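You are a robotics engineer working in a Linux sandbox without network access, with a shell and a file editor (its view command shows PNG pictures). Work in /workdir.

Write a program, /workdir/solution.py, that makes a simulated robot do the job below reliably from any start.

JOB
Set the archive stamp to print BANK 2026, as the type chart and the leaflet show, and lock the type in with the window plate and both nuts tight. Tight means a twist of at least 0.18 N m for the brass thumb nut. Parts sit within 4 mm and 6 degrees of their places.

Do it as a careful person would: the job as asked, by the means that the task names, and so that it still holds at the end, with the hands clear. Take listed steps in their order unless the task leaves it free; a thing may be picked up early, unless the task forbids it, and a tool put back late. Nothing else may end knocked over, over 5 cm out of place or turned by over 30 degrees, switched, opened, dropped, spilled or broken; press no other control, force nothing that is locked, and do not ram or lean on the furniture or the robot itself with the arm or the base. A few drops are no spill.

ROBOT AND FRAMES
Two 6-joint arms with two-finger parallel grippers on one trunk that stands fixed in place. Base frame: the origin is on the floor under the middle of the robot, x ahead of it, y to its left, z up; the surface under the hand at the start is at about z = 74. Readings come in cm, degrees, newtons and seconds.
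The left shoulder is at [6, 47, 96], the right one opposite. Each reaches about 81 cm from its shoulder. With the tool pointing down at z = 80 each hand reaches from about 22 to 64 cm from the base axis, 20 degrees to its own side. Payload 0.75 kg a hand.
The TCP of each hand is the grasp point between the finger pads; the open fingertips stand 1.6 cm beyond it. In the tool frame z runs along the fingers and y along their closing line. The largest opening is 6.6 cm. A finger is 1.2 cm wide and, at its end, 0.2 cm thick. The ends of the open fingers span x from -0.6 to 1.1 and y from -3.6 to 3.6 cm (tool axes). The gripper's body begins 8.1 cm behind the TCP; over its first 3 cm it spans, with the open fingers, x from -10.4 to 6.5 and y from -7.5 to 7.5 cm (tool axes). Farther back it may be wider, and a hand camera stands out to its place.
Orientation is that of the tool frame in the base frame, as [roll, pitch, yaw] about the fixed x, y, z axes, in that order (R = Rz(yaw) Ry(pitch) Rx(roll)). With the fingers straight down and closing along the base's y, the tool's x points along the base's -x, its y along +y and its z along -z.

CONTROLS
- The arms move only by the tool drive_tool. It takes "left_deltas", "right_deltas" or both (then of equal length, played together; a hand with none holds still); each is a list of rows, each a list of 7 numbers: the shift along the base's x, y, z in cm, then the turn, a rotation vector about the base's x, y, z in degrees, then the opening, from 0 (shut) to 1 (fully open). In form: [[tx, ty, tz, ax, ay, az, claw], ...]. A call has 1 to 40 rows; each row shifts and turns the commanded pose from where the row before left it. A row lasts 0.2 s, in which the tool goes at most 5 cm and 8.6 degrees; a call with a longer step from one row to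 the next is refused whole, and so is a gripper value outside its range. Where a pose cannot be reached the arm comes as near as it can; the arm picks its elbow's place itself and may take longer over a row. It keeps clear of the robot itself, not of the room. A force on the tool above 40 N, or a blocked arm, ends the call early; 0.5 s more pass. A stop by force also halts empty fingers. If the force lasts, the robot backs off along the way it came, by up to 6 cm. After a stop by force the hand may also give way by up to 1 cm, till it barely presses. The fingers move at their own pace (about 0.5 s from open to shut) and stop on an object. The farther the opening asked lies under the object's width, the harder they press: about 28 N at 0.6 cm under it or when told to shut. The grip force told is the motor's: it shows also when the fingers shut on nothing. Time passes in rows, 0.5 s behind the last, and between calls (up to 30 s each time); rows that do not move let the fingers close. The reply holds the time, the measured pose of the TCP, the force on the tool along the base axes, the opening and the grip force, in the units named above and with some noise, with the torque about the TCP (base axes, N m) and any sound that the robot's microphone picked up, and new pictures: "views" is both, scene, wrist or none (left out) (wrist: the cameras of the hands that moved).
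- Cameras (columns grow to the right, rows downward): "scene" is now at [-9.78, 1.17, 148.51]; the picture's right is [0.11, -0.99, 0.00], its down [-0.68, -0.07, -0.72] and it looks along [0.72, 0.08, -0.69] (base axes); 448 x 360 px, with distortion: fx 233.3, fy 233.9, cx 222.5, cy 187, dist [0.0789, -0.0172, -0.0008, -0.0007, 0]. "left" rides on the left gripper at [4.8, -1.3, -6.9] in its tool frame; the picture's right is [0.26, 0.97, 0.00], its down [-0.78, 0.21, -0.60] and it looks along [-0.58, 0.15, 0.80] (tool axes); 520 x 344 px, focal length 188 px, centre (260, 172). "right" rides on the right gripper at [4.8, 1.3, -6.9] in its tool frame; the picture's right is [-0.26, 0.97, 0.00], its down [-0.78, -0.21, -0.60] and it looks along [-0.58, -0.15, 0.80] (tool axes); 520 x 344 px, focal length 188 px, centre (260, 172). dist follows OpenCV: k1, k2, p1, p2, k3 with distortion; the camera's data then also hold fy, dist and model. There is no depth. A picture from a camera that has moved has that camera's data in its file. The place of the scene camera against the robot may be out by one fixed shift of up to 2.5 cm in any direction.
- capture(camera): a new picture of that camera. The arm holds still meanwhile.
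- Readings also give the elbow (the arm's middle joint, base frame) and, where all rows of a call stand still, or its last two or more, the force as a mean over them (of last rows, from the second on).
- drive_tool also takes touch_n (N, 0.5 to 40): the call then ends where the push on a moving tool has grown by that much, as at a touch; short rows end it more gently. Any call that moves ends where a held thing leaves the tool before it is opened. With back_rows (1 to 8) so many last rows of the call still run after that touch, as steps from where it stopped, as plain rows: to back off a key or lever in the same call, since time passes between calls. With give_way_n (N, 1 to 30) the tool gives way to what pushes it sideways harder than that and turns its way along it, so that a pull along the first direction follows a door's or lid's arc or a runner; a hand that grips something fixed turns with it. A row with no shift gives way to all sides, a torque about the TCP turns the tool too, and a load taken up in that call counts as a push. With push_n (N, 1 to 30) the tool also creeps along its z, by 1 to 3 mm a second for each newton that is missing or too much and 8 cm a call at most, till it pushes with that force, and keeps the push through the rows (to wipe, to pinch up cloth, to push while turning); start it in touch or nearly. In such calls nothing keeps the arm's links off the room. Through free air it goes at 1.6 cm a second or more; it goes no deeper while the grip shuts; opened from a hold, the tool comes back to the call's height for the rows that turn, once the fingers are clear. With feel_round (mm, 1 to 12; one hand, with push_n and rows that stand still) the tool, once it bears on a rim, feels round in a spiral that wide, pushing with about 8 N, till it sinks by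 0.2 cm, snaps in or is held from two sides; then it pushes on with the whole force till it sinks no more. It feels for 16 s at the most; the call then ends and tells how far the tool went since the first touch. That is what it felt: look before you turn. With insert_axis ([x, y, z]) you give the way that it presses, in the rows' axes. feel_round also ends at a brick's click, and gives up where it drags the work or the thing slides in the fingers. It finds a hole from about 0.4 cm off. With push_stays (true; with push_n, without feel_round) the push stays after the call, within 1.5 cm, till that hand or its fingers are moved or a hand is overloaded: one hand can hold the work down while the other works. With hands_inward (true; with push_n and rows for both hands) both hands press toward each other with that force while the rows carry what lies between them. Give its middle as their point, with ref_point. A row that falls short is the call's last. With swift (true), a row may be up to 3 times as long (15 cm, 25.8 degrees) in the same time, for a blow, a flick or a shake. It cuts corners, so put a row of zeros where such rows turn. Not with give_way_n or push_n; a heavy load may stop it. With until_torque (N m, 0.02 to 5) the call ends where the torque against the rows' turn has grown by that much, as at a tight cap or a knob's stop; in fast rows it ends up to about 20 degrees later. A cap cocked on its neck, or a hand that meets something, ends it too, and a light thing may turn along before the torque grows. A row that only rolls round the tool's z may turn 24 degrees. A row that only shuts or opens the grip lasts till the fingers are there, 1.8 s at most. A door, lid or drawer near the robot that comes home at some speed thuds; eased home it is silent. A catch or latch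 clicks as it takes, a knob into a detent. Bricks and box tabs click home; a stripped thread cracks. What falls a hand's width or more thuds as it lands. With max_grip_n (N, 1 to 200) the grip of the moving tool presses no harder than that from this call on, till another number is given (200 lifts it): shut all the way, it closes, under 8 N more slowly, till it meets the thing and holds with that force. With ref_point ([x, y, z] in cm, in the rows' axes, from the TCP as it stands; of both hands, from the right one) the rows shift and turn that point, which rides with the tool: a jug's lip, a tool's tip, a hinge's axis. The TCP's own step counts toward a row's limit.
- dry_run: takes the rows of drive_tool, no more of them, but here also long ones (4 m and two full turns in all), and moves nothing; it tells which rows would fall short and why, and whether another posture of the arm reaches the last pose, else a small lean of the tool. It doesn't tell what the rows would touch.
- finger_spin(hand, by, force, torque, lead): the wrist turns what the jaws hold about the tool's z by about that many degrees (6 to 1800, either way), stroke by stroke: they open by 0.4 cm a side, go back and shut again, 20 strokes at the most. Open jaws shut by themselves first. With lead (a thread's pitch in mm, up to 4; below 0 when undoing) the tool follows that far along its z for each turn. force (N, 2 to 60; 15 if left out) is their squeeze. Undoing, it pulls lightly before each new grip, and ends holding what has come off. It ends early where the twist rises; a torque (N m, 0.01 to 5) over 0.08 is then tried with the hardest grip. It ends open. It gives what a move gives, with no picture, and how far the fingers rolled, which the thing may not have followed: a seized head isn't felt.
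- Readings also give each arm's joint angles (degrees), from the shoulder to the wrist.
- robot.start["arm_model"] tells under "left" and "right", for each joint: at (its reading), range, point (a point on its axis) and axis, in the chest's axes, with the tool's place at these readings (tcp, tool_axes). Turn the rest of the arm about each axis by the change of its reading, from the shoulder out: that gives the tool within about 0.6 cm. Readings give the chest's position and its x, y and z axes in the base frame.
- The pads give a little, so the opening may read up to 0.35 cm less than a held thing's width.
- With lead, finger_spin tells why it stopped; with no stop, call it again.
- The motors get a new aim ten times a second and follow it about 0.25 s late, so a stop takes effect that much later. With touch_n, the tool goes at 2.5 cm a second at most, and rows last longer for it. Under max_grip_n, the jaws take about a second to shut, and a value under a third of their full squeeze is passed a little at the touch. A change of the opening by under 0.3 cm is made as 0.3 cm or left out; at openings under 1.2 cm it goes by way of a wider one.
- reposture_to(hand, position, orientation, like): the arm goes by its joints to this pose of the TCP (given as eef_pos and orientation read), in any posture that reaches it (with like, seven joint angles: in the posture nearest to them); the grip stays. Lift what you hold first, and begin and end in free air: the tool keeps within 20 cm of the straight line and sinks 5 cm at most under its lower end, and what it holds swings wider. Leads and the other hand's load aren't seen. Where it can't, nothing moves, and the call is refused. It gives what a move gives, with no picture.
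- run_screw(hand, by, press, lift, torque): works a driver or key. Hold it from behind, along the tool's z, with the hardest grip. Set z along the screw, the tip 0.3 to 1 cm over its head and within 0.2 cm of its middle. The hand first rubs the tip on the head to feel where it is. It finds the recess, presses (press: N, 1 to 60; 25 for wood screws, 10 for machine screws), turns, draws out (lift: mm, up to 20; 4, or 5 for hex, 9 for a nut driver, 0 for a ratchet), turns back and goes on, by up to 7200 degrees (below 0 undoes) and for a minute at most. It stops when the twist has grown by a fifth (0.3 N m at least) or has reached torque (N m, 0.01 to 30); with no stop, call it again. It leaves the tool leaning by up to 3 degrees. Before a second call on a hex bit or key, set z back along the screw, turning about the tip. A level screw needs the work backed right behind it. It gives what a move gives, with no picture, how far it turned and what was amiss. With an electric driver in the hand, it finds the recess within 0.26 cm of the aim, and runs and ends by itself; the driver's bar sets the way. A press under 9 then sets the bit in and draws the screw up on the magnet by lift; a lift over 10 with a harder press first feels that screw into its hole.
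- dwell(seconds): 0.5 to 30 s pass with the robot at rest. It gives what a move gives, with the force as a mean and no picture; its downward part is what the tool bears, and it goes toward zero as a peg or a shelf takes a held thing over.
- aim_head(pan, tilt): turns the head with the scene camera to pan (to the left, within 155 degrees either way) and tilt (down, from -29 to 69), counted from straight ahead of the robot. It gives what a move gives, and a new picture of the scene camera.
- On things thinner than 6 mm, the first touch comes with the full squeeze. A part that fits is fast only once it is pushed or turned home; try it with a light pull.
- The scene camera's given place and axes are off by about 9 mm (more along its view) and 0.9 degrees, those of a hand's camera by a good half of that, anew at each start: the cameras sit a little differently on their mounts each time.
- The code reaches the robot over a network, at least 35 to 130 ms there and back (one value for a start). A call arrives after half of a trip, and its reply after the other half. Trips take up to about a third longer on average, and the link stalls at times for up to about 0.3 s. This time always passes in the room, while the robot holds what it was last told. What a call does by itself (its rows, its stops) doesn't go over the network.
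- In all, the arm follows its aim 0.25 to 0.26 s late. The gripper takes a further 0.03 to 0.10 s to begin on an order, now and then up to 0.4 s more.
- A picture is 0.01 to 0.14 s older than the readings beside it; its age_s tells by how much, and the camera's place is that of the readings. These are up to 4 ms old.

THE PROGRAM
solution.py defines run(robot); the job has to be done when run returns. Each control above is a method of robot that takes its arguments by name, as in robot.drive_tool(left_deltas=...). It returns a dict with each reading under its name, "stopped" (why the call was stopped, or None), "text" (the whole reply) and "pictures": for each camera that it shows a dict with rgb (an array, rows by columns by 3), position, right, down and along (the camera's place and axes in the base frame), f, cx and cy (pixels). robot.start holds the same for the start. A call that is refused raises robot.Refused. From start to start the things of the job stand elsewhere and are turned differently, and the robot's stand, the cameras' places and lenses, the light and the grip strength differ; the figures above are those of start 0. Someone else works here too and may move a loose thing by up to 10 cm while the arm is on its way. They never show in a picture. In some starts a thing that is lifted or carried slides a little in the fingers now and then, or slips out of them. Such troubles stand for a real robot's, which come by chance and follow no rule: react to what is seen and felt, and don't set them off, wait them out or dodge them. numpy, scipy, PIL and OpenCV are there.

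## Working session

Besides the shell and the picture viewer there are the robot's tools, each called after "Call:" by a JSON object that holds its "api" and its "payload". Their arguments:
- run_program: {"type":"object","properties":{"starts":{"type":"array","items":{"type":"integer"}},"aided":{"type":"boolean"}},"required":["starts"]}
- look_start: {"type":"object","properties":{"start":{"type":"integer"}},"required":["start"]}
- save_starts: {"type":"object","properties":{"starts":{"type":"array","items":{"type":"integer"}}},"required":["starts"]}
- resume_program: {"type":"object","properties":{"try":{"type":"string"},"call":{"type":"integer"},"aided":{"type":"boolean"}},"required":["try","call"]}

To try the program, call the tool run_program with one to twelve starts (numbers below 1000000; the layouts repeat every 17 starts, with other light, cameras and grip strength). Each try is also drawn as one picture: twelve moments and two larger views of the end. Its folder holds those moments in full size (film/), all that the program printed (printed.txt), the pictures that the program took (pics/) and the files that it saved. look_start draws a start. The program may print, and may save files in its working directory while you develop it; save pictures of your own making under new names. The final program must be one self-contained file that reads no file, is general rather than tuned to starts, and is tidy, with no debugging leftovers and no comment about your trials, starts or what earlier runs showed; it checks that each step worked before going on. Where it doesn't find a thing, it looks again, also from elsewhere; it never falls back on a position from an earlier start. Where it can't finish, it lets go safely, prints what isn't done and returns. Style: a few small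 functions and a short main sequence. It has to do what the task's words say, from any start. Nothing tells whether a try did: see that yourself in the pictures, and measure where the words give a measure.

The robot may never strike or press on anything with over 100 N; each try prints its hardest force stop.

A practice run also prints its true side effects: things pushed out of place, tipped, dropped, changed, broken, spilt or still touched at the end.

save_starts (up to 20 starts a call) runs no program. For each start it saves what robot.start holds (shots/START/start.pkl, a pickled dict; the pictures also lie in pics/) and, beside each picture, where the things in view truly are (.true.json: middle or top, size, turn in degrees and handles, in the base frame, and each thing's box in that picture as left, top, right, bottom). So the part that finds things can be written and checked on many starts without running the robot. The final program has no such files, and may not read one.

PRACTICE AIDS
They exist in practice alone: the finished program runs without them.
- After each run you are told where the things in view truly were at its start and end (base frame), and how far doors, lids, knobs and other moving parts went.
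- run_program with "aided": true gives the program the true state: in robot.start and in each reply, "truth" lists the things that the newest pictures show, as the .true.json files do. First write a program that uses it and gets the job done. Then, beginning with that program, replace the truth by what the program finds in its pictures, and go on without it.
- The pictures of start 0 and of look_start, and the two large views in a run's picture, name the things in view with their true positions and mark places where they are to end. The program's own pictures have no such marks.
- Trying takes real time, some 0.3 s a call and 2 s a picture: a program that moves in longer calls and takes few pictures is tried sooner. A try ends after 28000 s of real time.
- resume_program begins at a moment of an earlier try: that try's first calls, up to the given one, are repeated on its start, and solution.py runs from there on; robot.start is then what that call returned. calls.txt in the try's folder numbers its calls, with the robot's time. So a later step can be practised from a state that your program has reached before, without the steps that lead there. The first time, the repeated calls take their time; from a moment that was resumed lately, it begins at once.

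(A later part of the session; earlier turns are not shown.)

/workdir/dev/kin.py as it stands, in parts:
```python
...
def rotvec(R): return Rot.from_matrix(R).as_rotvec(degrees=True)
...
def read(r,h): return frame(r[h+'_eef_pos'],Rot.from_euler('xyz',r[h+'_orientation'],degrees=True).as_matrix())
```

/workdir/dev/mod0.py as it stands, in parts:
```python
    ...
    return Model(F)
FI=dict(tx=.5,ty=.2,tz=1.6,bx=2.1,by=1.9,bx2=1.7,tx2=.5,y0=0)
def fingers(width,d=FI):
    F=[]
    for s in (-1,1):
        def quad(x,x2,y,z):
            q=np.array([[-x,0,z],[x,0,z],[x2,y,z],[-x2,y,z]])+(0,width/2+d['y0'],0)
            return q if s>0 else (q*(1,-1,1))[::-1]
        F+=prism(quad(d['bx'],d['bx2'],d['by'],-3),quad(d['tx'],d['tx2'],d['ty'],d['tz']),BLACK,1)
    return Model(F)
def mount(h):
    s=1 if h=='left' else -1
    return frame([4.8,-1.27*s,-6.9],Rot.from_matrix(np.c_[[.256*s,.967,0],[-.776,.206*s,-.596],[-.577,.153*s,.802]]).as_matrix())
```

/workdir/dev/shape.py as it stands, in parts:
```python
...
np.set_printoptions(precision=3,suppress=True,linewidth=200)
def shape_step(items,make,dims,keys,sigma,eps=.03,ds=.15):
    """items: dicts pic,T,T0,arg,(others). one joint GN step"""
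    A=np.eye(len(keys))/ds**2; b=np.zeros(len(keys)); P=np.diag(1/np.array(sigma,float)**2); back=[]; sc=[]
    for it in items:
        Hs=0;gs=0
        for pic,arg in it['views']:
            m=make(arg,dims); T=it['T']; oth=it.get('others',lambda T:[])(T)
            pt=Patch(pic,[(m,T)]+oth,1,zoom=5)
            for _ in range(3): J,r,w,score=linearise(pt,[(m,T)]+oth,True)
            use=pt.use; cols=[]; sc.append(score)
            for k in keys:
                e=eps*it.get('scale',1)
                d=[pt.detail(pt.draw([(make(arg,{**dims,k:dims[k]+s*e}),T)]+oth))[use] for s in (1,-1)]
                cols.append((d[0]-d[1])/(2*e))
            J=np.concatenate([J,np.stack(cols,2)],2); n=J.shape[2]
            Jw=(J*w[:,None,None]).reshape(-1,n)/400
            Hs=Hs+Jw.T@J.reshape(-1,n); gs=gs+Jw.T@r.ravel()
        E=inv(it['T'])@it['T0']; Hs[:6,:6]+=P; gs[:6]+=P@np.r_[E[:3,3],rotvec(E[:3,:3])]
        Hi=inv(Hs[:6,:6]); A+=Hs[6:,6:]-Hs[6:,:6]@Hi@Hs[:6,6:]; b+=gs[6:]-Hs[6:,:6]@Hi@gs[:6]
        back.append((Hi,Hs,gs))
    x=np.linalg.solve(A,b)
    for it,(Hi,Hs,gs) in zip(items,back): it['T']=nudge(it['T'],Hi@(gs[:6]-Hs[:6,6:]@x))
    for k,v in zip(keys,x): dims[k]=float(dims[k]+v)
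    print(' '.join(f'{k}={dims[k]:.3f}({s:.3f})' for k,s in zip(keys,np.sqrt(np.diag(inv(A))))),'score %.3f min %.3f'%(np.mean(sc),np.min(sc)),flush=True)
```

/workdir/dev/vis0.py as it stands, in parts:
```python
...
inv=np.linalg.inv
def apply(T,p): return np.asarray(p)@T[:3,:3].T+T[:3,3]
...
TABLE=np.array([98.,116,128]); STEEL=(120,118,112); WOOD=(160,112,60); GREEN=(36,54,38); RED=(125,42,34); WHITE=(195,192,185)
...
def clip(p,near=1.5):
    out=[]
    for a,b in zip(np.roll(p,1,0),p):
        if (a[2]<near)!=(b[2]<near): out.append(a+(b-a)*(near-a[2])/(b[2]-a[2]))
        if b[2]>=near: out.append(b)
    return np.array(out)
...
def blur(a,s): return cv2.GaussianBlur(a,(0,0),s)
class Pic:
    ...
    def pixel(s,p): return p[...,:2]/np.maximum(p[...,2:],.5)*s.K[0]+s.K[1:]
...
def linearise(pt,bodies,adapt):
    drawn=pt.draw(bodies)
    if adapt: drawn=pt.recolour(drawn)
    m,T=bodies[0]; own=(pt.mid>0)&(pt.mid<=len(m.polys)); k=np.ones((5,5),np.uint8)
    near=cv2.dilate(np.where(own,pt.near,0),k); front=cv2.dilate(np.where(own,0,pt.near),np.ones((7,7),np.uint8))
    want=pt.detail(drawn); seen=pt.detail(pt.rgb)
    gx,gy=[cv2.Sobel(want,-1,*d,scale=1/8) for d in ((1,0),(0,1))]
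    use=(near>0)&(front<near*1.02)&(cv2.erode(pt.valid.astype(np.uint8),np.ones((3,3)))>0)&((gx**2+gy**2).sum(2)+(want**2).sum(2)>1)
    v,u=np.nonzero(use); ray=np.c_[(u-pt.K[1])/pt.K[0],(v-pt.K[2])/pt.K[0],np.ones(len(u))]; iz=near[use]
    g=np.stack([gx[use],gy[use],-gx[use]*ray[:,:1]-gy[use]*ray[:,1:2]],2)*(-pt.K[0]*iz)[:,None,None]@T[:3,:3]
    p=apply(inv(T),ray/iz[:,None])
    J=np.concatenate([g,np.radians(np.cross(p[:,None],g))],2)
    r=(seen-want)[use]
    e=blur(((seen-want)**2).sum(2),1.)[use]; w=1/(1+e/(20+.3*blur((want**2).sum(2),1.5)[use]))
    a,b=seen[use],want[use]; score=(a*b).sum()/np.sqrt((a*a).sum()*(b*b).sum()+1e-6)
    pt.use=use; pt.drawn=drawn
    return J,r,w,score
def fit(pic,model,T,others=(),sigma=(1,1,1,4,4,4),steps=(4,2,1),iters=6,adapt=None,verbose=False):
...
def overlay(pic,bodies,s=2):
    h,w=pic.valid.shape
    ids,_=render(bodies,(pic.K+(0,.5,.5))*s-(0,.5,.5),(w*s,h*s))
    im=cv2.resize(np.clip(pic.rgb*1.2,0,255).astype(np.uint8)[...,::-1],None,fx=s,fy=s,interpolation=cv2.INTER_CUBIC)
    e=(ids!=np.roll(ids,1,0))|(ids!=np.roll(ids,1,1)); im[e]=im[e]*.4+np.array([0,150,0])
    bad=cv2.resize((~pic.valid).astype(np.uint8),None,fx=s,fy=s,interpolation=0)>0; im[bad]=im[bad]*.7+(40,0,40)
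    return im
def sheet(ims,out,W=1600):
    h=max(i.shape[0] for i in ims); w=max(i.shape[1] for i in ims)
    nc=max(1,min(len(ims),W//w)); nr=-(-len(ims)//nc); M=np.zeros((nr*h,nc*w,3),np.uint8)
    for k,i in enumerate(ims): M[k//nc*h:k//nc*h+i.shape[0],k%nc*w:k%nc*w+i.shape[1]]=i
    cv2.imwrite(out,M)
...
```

View /workdir/tmp/a.png

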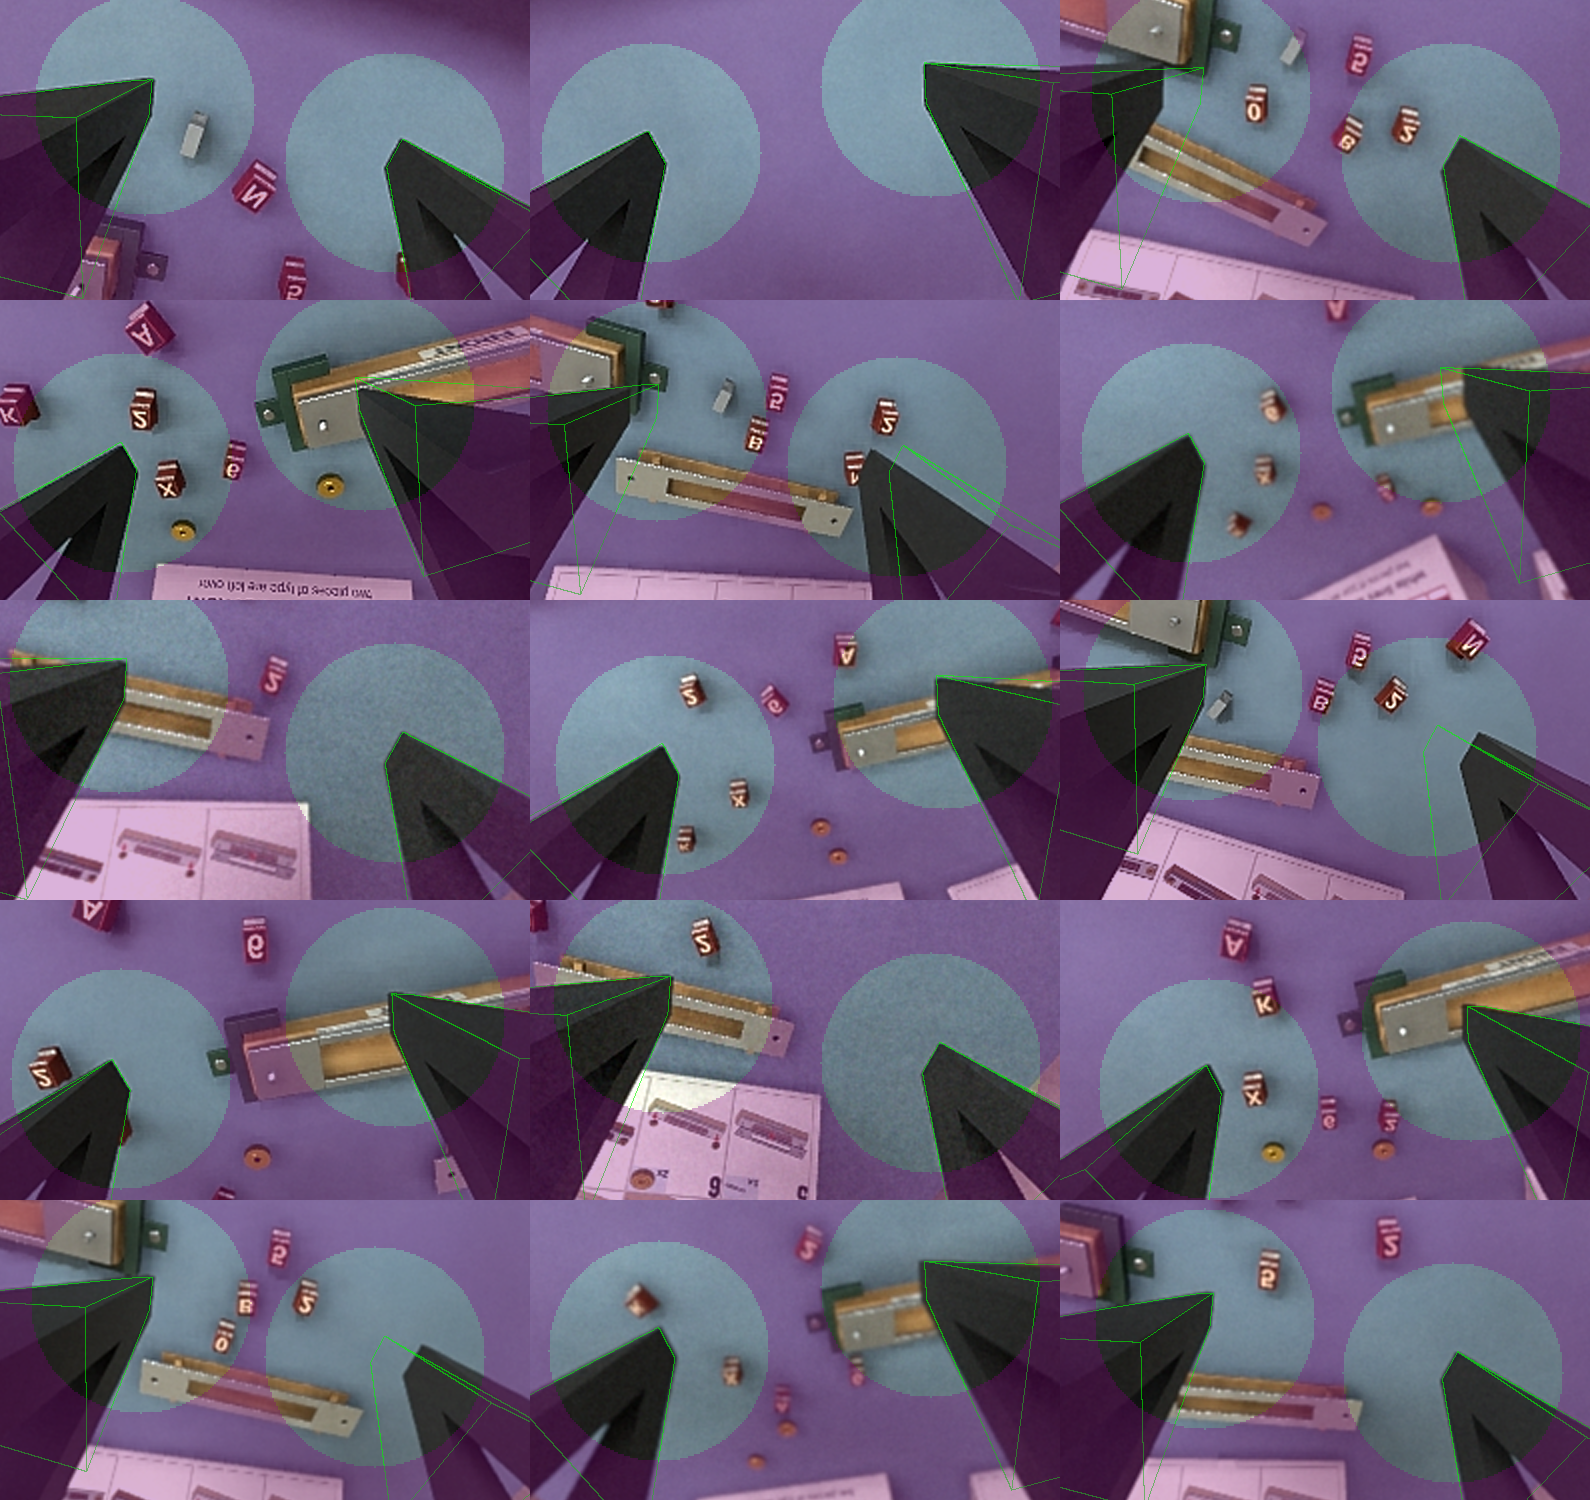

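```bash
cd /workdir; python3 - <<'EOF'
s=open('dev/vis0.py').read()
s=s.replace("w=1/(1+e/(20+.3*blur((want**2).sum(2),1.5)[use]))","w=1/(1+e/(20+(.5 if adapt else 3)*blur((want**2).sum(2),1.5)[use]))")
open('dev/vis0.py','w').write(s)
s=open('dev/mod0.py').read()
s=s.replace("FI=dict(tx=.5,ty=.2,tz=1.6,bx=2.1,by=1.9,bx2=1.7,tx2=.5,y0=0)","FI=dict(tx=.45,ty=.2,tz=1.6,bx=1.75,by=2.2,bx2=1.3,tx2=.4,y0=0,t0=.25,b0=.25)")
s=s.replace("def quad(x,x2,y,z):","def quad(x,x2,y,z,x0):").replace("+(0,width/2+d['y0'],0)","+(x0,width/2+d['y0'],0)").replace("d['by'],-3)","d['by'],-3,d['b0'])").replace("d['ty'],d['tz'])","d['ty'],d['tz'],d['t0'])")
open('dev/mod0.py','w').write(s)
s=open('dev/shape.py').read()
s=s.replace("eps=.03,ds=.15","eps=.03,ds=.15,step=1").replace("oth,1,zoom=5)","oth,step,zoom=5)").replace("e=eps*it.get('scale',1)","e=eps*step")
open('dev/shape.py','w').write(s)
EOF
cat > tmp/t.py <<'EOF'
import sys; sys.path.insert(0,'dev')
from shape import *
LOG,SH=pickle.load(open('runs/005_start13/log.pkl','rb'))
def near_tips(pic,T,w,r=55):
    m=np.zeros(pic.valid.shape,np.uint8)
    for s in (-1,1): cv2.circle(m,tuple(int(v) for v in pic.pixel(apply(T,[0,s*w/2,1.6]))),r,1,-1)
    pic.valid=m>0
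items=[]
def add(h,views):
    T0=inv(mount(h)); vs=[]
    for p,w in views:
        pic=Pic(p); v=pic.rgb.max(2); lo=np.percentile(v,25); k=np.clip((v-lo-8)/(100-lo),0,1)[...,None]
        pic.rgb=(k*TABLE+(1-k)*np.array(BLACK)).astype(np.float32); vs.append((pic,w))
    pic,w=vs[0]; T=T0
    for steps,r in (((8,4),90),((4,2),65)):
        near_tips(pic,T,w,r)
        T,sc,H,pt=fit(pic,fingers(w),T,sigma=(.6,.6,.6,.1,.1,.1),steps=steps,iters=10,adapt=False)
    for pic,w in vs: near_tips(pic,T,w)
    items.append(dict(T=T,T0=T0,views=vs,h=h))
add('left',[(s['pic'],s['width']) for s in SH[:5]]); add('right',[(s['pic'],s['width']) for s in SH[7:12]])
for k in range(17):
    d=pickle.load(open(f'shots/{k}/start.pkl','rb'))
    for h in ('left','right'): add(h,[(d['pictures'][h],6.59)])
for st in (2,2,2,2,2,2,1,1,1):
    shape_step(items,fingers,FI,['tx','bx','by','bx2','tx2','y0','t0','b0'],(.4,.4,.4,.3,.3,.3),step=st,ds=.5)
    E=np.array([np.r_[(inv(it['T'])-mount(it['h']))[:3,3],rotvec((inv(it['T'])@it['T0'])[:3,:3])] for it in items]); print(E.mean(0),E.std(0))
print(E)
sheet([overlay(it['views'][0][0],[(fingers(it['views'][0][1]),it['T'])])[160:460,260:790] for it in items[:15]],'tmp/a.png')
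pickle.dump([it['T'] for it in items[:2]],open('tmp/eye13.pkl','wb'))
EOF
time python3 tmp/t.py
```

```text
tx=0.515(0.012) bx=1.584(0.019) by=1.995(0.073) bx2=1.262(0.035) tx2=0.447(0.014) y0=0.020(0.011) t0=0.174(0.016) b0=0.360(0.022) score 0.909 min 0.658
[-0.228 -0.069  0.015  0.021  0.021 -0.006] [0.483 0.348 0.472 0.115 0.042 0.147]
tx=0.519(0.011) bx=1.574(0.019) by=1.914(0.061) bx2=1.302(0.032) tx2=0.447(0.013) y0=0.049(0.011) t0=0.168(0.016) b0=0.335(0.022) score 0.933 min 0.693
[-0.199 -0.071 -0.067  0.021  0.024 -0.008] [0.487 0.349 0.479 0.139 0.045 0.144]
tx=0.522(0.011) bx=1.563(0.020) by=1.853(0.062) bx2=1.333(0.033) tx2=0.452(0.013) y0=0.066(0.011) t0=0.164(0.016) b0=0.325(0.023) score 0.936 min 0.696
[-0.181 -0.071 -0.112  0.021  0.025 -0.008] [0.488 0.351 0.481 0.145 0.048 0.147]
tx=0.524(0.011) bx=1.555(0.021) by=1.807(0.059) bx2=1.359(0.033) tx2=0.455(0.013) y0=0.077(0.011) t0=0.161(0.016) b0=0.314(0.024) score 0.937 min 0.700
[-0.168 -0.071 -0.141  0.024  0.025 -0.009] [0.489 0.352 0.483 0.149 0.051 0.148]
tx=0.526(0.011) bx=1.543(0.024) by=1.777(0.057) bx2=1.380(0.035) tx2=0.458(0.013) y0=0.084(0.011) t0=0.159(0.016) b0=0.305(0.026) score 0.938 min 0.703
[-0.159 -0.071 -0.159  0.024  0.024 -0.009] [0.489 0.353 0.485 0.149 0.052 0.147]
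tx=0.525(0.012) bx=1.536(0.027) by=1.764(0.057) bx2=1.393(0.039) tx2=0.460(0.014) y0=0.087(0.011) t0=0.161(0.016) b0=0.297(0.030) score 0.938 min 0.707
[-0.153 -0.071 -0.167  0.027  0.027 -0.01 ] [0.49  0.353 0.486 0.148 0.053 0.147]
tx=0.520(0.005) bx=1.563(0.014) by=1.724(0.029) bx2=1.388(0.019) tx2=0.478(0.006) y0=0.089(0.006) t0=0.148(0.009) b0=0.310(0.016) score 0.869 min 0.720
[-0.156 -0.068 -0.184  0.056  0.087 -0.004] [0.484 0.343 0.498 0.356 0.159 0.245]
tx=0.515(0.005) bx=1.573(0.014) by=1.721(0.028) bx2=1.373(0.018) tx2=0.482(0.006) y0=0.092(0.006) t0=0.136(0.009) b0=0.314(0.016) score 0.882 min 0.711
[-0.162 -0.067 -0.199  0.06   0.099 -0.005] [0.482 0.344 0.502 0.363 0.167 0.223]
tx=0.514(0.006) bx=1.581(0.012) by=1.710(0.028) bx2=1.367(0.017) tx2=0.484(0.006) y0=0.096(0.006) t0=0.123(0.009) b0=0.311(0.014) score 0.884 min 0.712
[-0.168 -0.067 -0.212  0.062  0.1   -0.005] [0.481 0.344 0.504 0.373 0.174 0.23 ]
[[-0.141 -0.366 -0.774  0.379  0.589  0.322]
 [-0.584 -0.112  0.032 -0.239  0.028 -0.367]
 [-0.733  0.411  0.698  0.36  -0.122 -0.018]
 [ 0.239  0.57  -0.998 -0.154  0.209 -0.301]
 [ 0.599  0.955 -0.902  0.357  0.265 -0.567]
 [-0.503 -0.295  0.091 -0.2    0.116 -0.07 ]
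 [-0.602  0.14   0.064  0.502 -0.145  0.044]
 [-0.227 -0.32   0.178 -0.308  0.09  -0.008]
 [-0.691 -0.296  0.039  0.441 -0.106  0.154]
 [-0.174  0.158  0.522 -0.435  0.151  0.066]
 [-0.367 -0.226  0.004  0.588 -0.028 -0.116]
 [ 0.502 -0.3   -0.171 -0.221  0.461 -0.005]
 [-0.469 -0.494  0.126  0.602 -0.052 -0.154]
 [-0.436 -0.159 -0.483 -0.292 -0.031  0.075]
 [ 0.239 -0.399 -0.627  0.443  0.185 -0.028]
 [ 0.214 -0.274  0.187 -0.369  0.404  0.147]
 [-0.321  0.38   0.495  0.451  0.036 -0.189]
 [ 0.178  0.305  0.361 -0.15   0.11  -0.204]
 [ 0.149 -0.439 -0.825  0.294  0.2    0.319]
 [ 0.207  0.131 -0.716 -0.376  0.111 -0.055]
 [-0.536  0.38   0.19   0.298  0.073 -0.107]
 [-0.061 -0.516 -0.519 -0.362  0.279  0.178]
 [-0.163 -0.047 -0.943  0.409  0.212  0.043]
 [-0.988 -0.075  0.408 -0.62  -0.031  0.341]
 [ 0.162 -0.075 -0.587  0.619  0.133 -0.251]
 [ 0.229 -0.16  -0.303 -0.067  0.032 -0.375]
 [-0.936 -0.1    0.223  0.512  0.111  0.173]
 [ 0.397  0.357 -1.132 -0.493  0.171  0.109]
 [-0.09  -0.37  -0.699  0.299  0.043  0.255]
 [-0.588 -0.11   0.062 -0.2   -0.07  -0.306]
 [-0.312 -0.466 -0.135  0.299  0.177  0.453]
 [ 0.585  0.039 -0.697 -0.188  0.157 -0.204]
 [-0.086 -0.363 -0.111  0.232  0.004  0.308]
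 [ 0.189  0.009 -0.529 -0.364 -0.051  0.211]
 [ 0.548  0.26  -0.719  0.361  0.241 -0.135]
 [-1.492 -0.545  0.571 -0.159 -0.336  0.1  ]]
real	1m37.171s
user	1m37.057s
sys	0m0.372s
```

View /workdir/tmp/a.png

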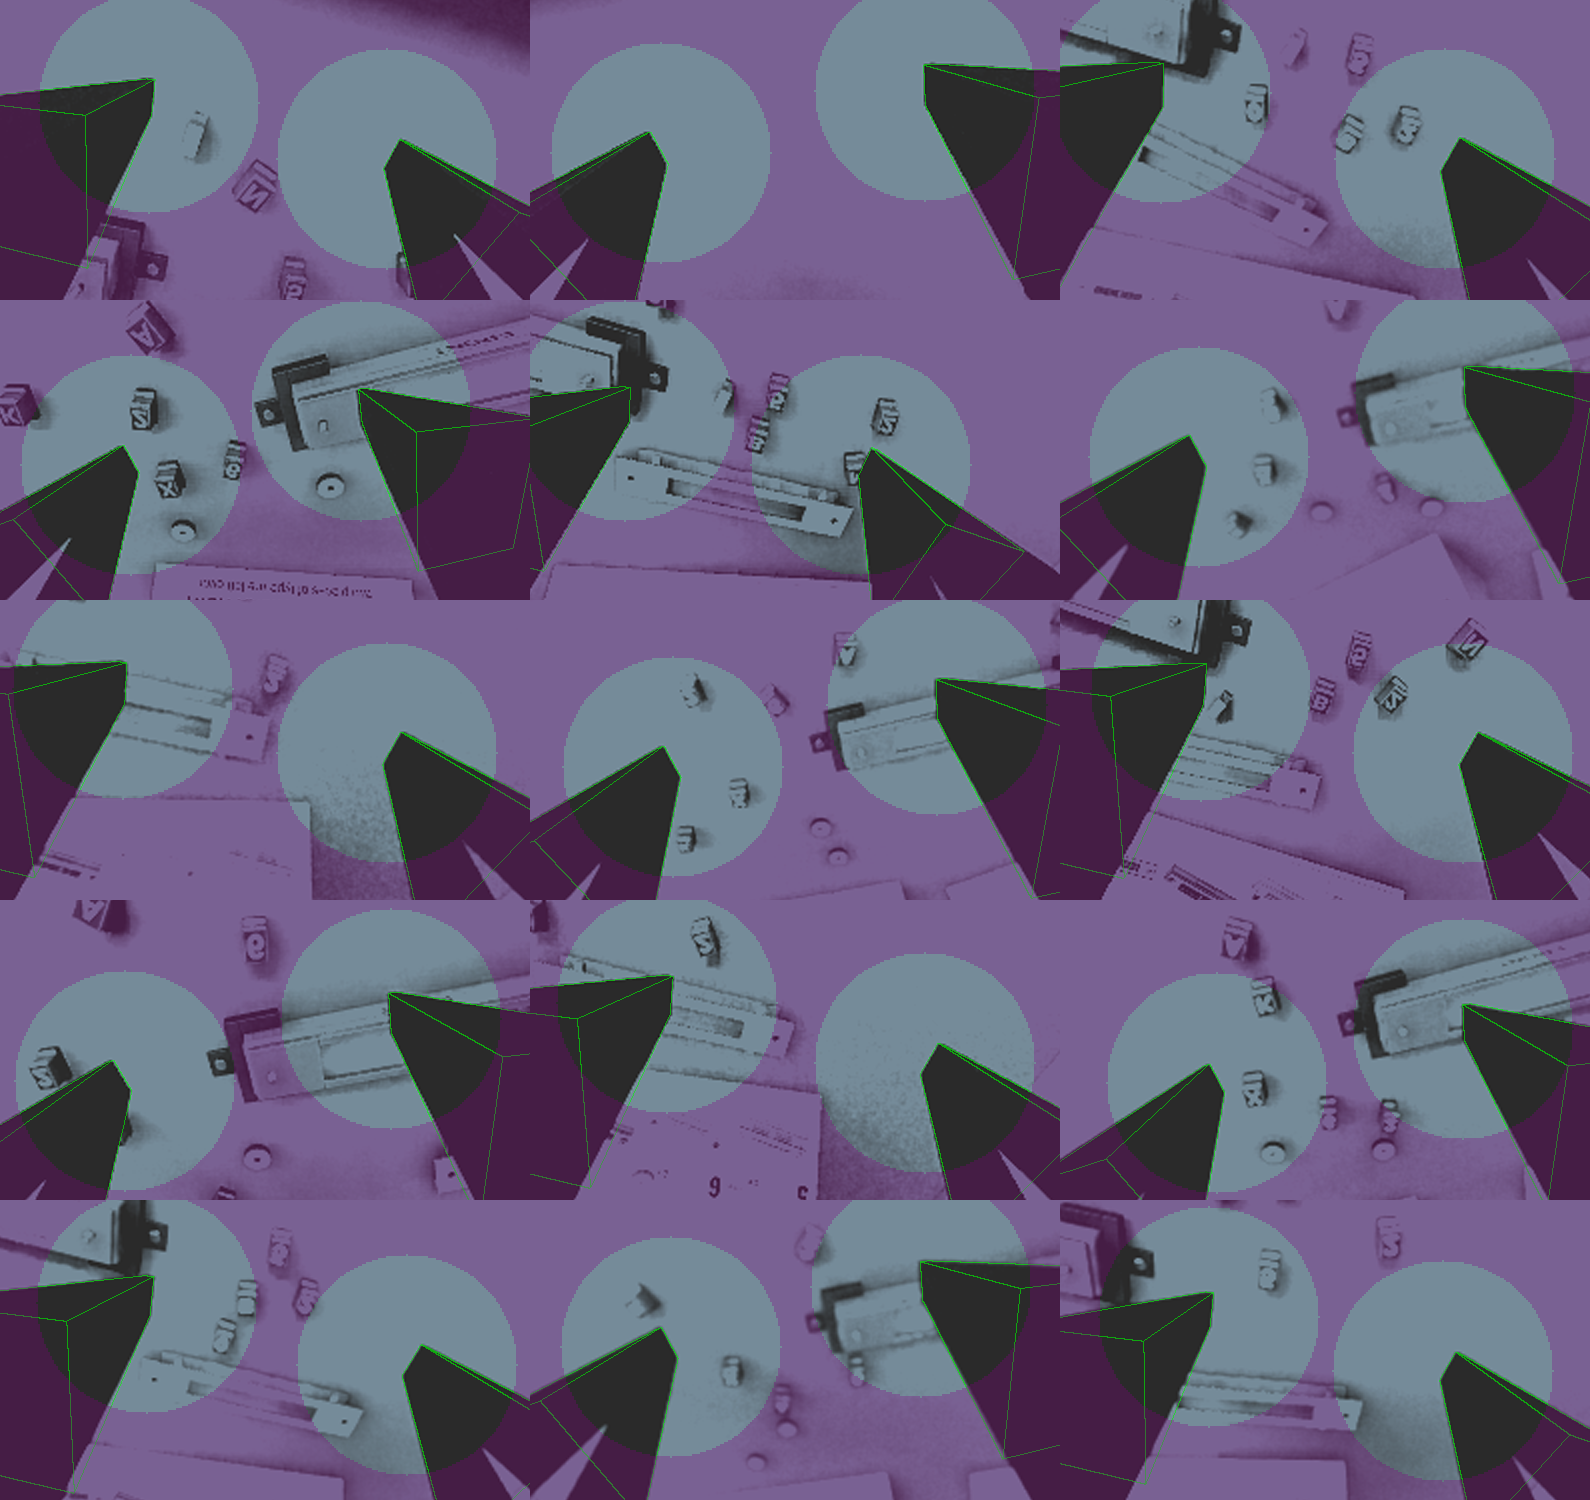

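```bash
cd /workdir; python3 - <<'EOF'
s=open('dev/mod0.py').read()
s=s.replace("FI=dict(tx=.45,ty=.2,tz=1.6,bx=1.75,by=2.2,bx2=1.3,tx2=.4,y0=0,t0=.25,b0=.25)","FI=dict(tx=.514,ty=.2,tz=1.6,bx=1.581,by=1.71,bx2=1.367,tx2=.484,y0=.096,t0=.123,b0=.311)")
s+='''
HULL=[[(.64,1.6,.3),(-.39,1.6,.3),(-2.1,-7.5,3.4),(2.9,-7.5,3.4)],[(1.5,-2.4,2.),(0,-3,2.),(-1,-7.5,3.4),(3.,-7.5,3.4),(3.,-4.2,2.3),(2.55,-3.2,2.2)]]
def finger_mask(pic,T,width,grow=3):
    m=np.zeros(pic.valid.shape,np.uint8)
    for s in (-1,1):
        for part in HULL:
            p=np.array([(x,s*(width/2+.09+y*k),z) for x,z,y in part for k in (0,1)])
            uv=pic.pixel(apply(T,p))
            cv2.fillConvexPoly(m,cv2.convexHull(np.round(uv).astype(np.int32)),1)
    return cv2.dilate(m,np.ones((grow,grow)))>0
'''
open('dev/mod0.py','w').write(s)
EOF
cat > tmp/t2.py <<'EOF'
import sys; sys.path.insert(0,'dev')
from shape import *
LOG,SH=pickle.load(open('runs/005_start13/log.pkl','rb')); EYE=dict(zip(('left','right'),pickle.load(open('tmp/eye13.pkl','rb'))))
ims=[]
for i in (0,2,3,4,6,7,9,11,13):
    s=SH[i]; pic=Pic(s['pic']); pic.valid=~finger_mask(pic,EYE[s['h']],s['width'])
    ims.append(overlay(pic,[],1))
sheet(ims,'tmp/a.png')
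EOF
python3 tmp/t2.py
```

```text
(no output)
```

View /workdir/tmp/a.png

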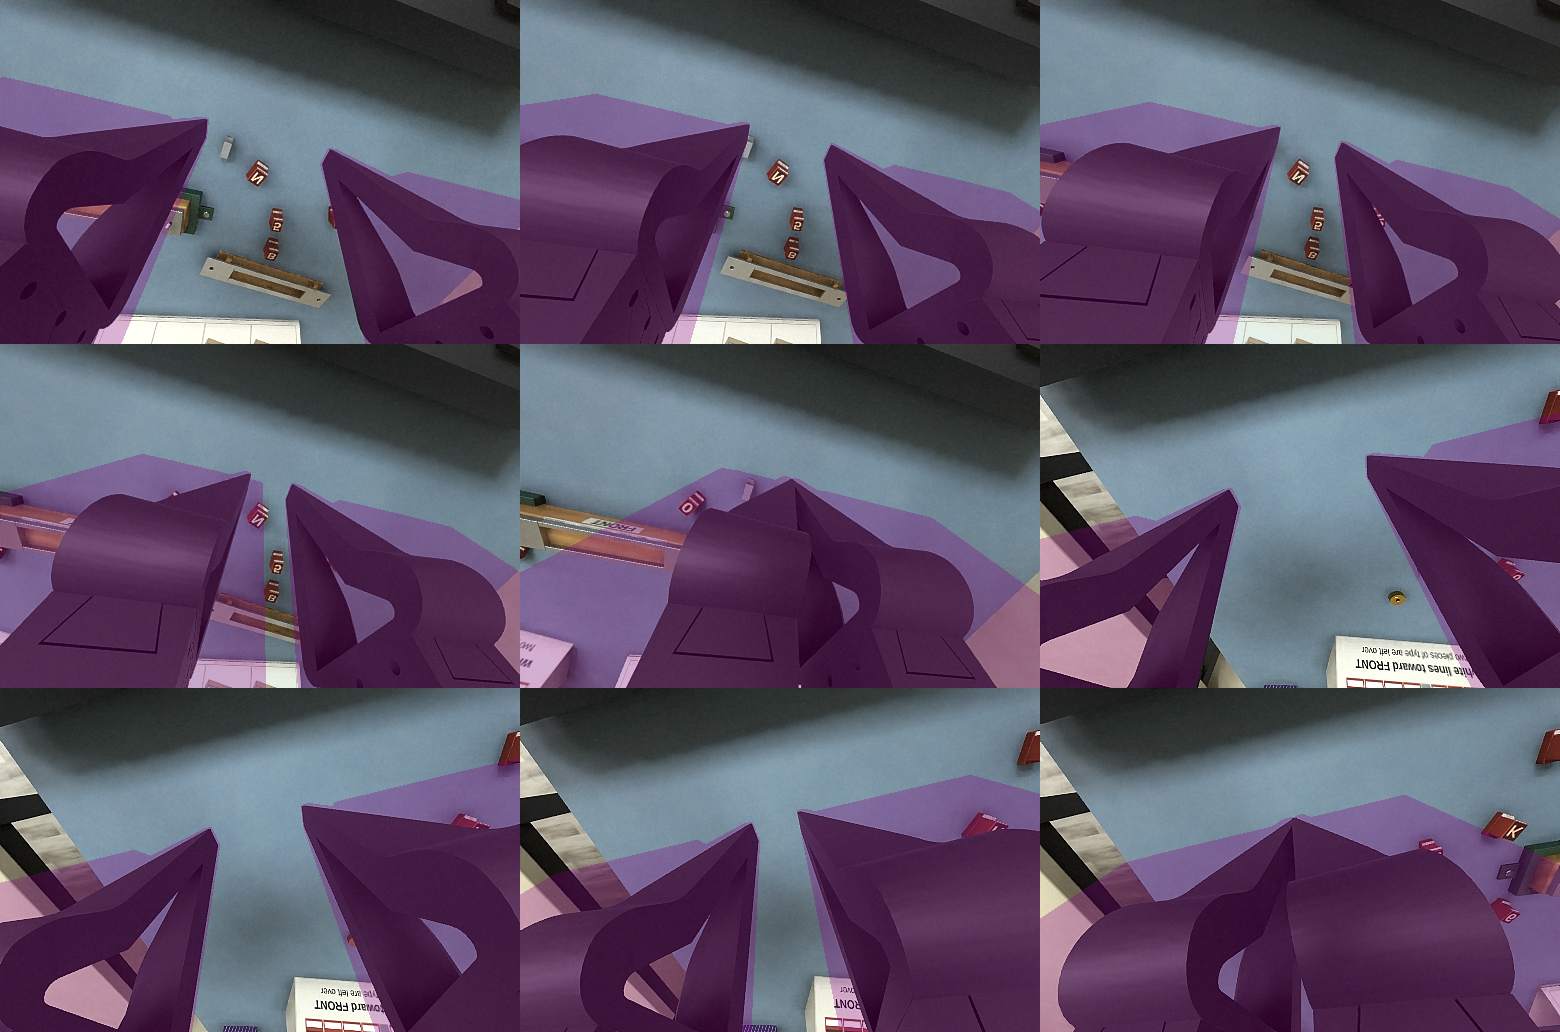

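```bash
cd /workdir && ls -la . dev tmp runs && cat dev/kin.py && cat dev/arm0.py
```

```text
.:
total 40
drwxr-xr-x  8 agent agent 4096 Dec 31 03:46 .
drwxr-xr-x 22 root  root  4096 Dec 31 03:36 ..
drwxr-xr-x  2 agent agent 4096 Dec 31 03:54 dev
drwxr-xr-x  2 agent agent 4096 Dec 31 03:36 pics
drwxr-xr-x  6 agent agent 4096 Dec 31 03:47 runs
drwxr-xr-x 19 agent agent 4096 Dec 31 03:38 shots
-rw-r--r--  1 agent agent 6307 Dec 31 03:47 solution.py
drwxr-xr-x  3 agent agent 4096 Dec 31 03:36 start0
drwxr-xr-x  3 agent agent 4096 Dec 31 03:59 tmp

dev:
total 36
drwxr-xr-x 2 agent agent 4096 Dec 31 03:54 .
drwxr-xr-x 8 agent agent 4096 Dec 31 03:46 ..
-rw-r--r-- 1 agent agent 2551 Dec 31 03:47 arm0.py
-rw-r--r-- 1 agent agent 2205 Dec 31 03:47 e1.py
-rw-r--r-- 1 agent agent 1551 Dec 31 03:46 kin.py
-rw-r--r-- 1 agent agent 2037 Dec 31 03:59 mod0.py
-rw-r--r-- 1 agent agent 1582 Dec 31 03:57 shape.py
-rw-r--r-- 1 agent agent 7733 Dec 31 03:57 vis0.py

runs:
total 24
drwxr-xr-x 6 agent agent 4096 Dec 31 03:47 .
drwxr-xr-x 8 agent agent 4096 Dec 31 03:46 ..
drwxr-xr-x 3 agent agent 4096 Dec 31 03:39 002_start1
drwxr-xr-x 4 agent agent 4096 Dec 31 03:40 003_start0
drwxr-xr-x 4 agent agent 4096 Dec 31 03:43 004_start0
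drwxr-xr-x 4 agent agent 4096 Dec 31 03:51 005_start13

tmp:
total 11148
drwxr-xr-x 3 agent agent    4096 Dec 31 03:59 .
drwxr-xr-x 8 agent agent    4096 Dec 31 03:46 ..
-rw-r--r-- 1 agent agent 2092432 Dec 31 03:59 a.png
-rw-r--r-- 1 agent agent 2251993 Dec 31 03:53 b.png
-rw-r--r-- 1 agent agent 2770391 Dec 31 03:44 c.png
-rw-r--r-- 1 agent agent    1003 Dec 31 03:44 crop.py
-rw-r--r-- 1 agent agent     442 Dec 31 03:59 eye13.pkl
-rw-r--r-- 1 agent agent    1363 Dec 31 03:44 fk.py
drwxr-xr-x 2 agent agent    4096 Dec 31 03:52 g
-rw-r--r-- 1 agent agent 1503416 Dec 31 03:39 s0_left.png
-rw-r--r-- 1 agent agent 1435130 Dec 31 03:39 s0_right.png
-rw-r--r-- 1 agent agent 1312284 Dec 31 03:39 s0_scene.png
-rw-r--r-- 1 agent agent    1586 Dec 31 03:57 t.py
-rw-r--r-- 1 agent agent     367 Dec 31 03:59 t2.py
-rw-r--r-- 1 agent agent     620 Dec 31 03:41 up.py
import numpy as np
from scipy.spatial.transform import Rotation as Rot
def frame(p=(0,0,0),R=np.eye(3)):
    T=np.eye(4); T[:3,:3]=R; T[:3,3]=p; return T
def turn(v): return Rot.from_rotvec(v,degrees=True).as_matrix()
def rotvec(R): return Rot.from_matrix(R).as_rotvec(degrees=True)
class Chain:
    def __init__(s,start,h):
        m=start['arm_model'][h]; s.use=[i for i,a in enumerate(m['axis']) if any(a)]
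        s.at=np.array(m['at'])[s.use]; s.range=np.array(m['range'])[s.use]
        s.point=np.array(m['point'])[s.use]+start['chest position']; s.axis=np.array(m['axis'])[s.use]
        s.axis/=np.linalg.norm(s.axis,axis=1)[:,None]
        s.tool=frame(np.array(m['tcp'])+start['chest position'],Rot.from_matrix(np.array(m['tool_axes']).T).as_matrix())
    def fk(s,q,jac=False):
        T=np.eye(4);A=[];P=[]
        for R,p,a in zip(turn(s.axis*(q-s.at)[:,None]),s.point,s.axis):
            A.append(T[:3,:3]@a);P.append(T[:3,:3]@p+T[:3,3])
            T=T@frame(p-R@p,R)
        T=T@s.tool
        if jac: return T,np.r_[np.radians(np.cross(A,T[:3,3]-np.array(P))).T,np.array(A).T],np.array(P)
        return T
    def ik(s,T,q):
        q=np.array(q,float)
        for i in range(50):
            F,J,_=s.fk(q,True); e=np.r_[T[:3,3]-F[:3,3],rotvec(T[:3,:3]@F[:3,:3].T)]
            if abs(e).max()<1e-4: return q
            d=np.linalg.solve(J.T@J+1e-4*np.eye(6),J.T@e); q+=d/max(1,abs(d).max()/20)
        return q*np.nan
def read(r,h): return frame(r[h+'_eef_pos'],Rot.from_euler('xyz',r[h+'_orientation'],degrees=True).as_matrix())
import pickle
np.set_printoptions(precision=2,suppress=True,linewidth=200)
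DOWN=np.diag([-1.,1,-1])
def rz(a): return turn([0,0,a])
def ry(a): return turn([0,a,0])
def rx(a): return turn([a,0,0])
LOG=[];SHOTS=[]
def gap(A,B): return np.r_[B[:3,3]-A[:3,3],rotvec(B[:3,:3]@A[:3,:3].T)]
def moved(T,d): return frame(T[:3,3]+d[:3],turn(d[3:])@T[:3,:3])
class Arm(Chain):
    def __init__(s,robot,h):
        super().__init__(robot.start,h); s.robot=robot; s.h=h
        s.cmd=read(robot.start,h); s.take(robot.start); s.claw=1.
        s.mid=np.zeros(6); s.band=np.array([.22,1.3,.65,.3,.33,.3]); s.dir=np.zeros(6)
    def take(s,r):
        s.r=r; q=np.array(r[s.h+'_joint angles'])[s.use]
        T=read(r,s.h); F,J,_=s.fk(q,True); W=np.array([1/.012]*3+[1/.04]*3)
        s.q=q+np.linalg.lstsq(np.r_[J*W[:,None],np.eye(6)/.035],np.r_[gap(F,T)*W,np.zeros(6)],rcond=None)[0]
        s.T=s.fk(s.q)
    def send(s,poses,still=1,**kw):
        rows=[]
        for P in poses:
            d=gap(s.cmd,P); n=int(max(1,np.ceil(np.linalg.norm(d[:3])/4.5),np.ceil(np.linalg.norm(d[3:])/8)))
            rows+=[list(d/n)+[s.claw]]*n; s.cmd=P
        rows+=[[0]*6+[s.claw]]*still
        for i in range(0,len(rows),40):
            s.take(s.robot.drive_tool(**{s.h+'_deltas':rows[i:i+40]},**kw))
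            if s.r['stopped']: print('STOP',s.r['stopped'])
    def go(s,T,tol=.05,tries=5,speed=3):
        for k in range(tries):
            d=gap(s.T,T); size=max(np.linalg.norm(d[:3]),np.linalg.norm(d[3:])/2.4)
            if k and np.linalg.norm(d[:3])<tol and np.linalg.norm(d[3:])<tol*5: break
            n=int(np.ceil(size/speed)); q=q0=s.q; poses=[]
            for i in range(1,n+1):
                qn=s.ik(moved(s.T,d*i/n),q)
                assert np.all(np.isfinite(qn))
                s.dir=np.where(abs(qn-q)>.03,np.sign(qn-q),0); q=qn
                qc=q+s.mid+s.dir*s.band
                poses.append(s.fk(qc))
            s.send(poses)
            e=q-s.q
            LOG.append(dict(h=s.h,k=k,q0=q0,qt=q,qc=qc,q=s.q,dir=s.dir,T=T,M=s.T,text=s.r['text']))
            s.mid=s.mid+e*np.where(s.dir!=0,1,.5)
        d=gap(s.T,T)
        print(s.h,T[:3,3],'k',k,'err',d,'mid',s.mid)
    def grip(s,w):
        s.claw=w/6.6; s.send([],still=3)
    def shot(s,tag):
        r=s.robot.capture(camera=s.h)
        SHOTS.append(dict(tag=tag,h=s.h,pic=r['pictures'][s.h],q=s.q,T=s.T,width=s.r[s.h+'_width'],truth=r.get('truth'),keys=list(r.keys())))
    def view(s,tag,target,R,off,**kw):
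        s.go(frame(np.array(target)-R@off,R),**kw); s.shot(tag)
```

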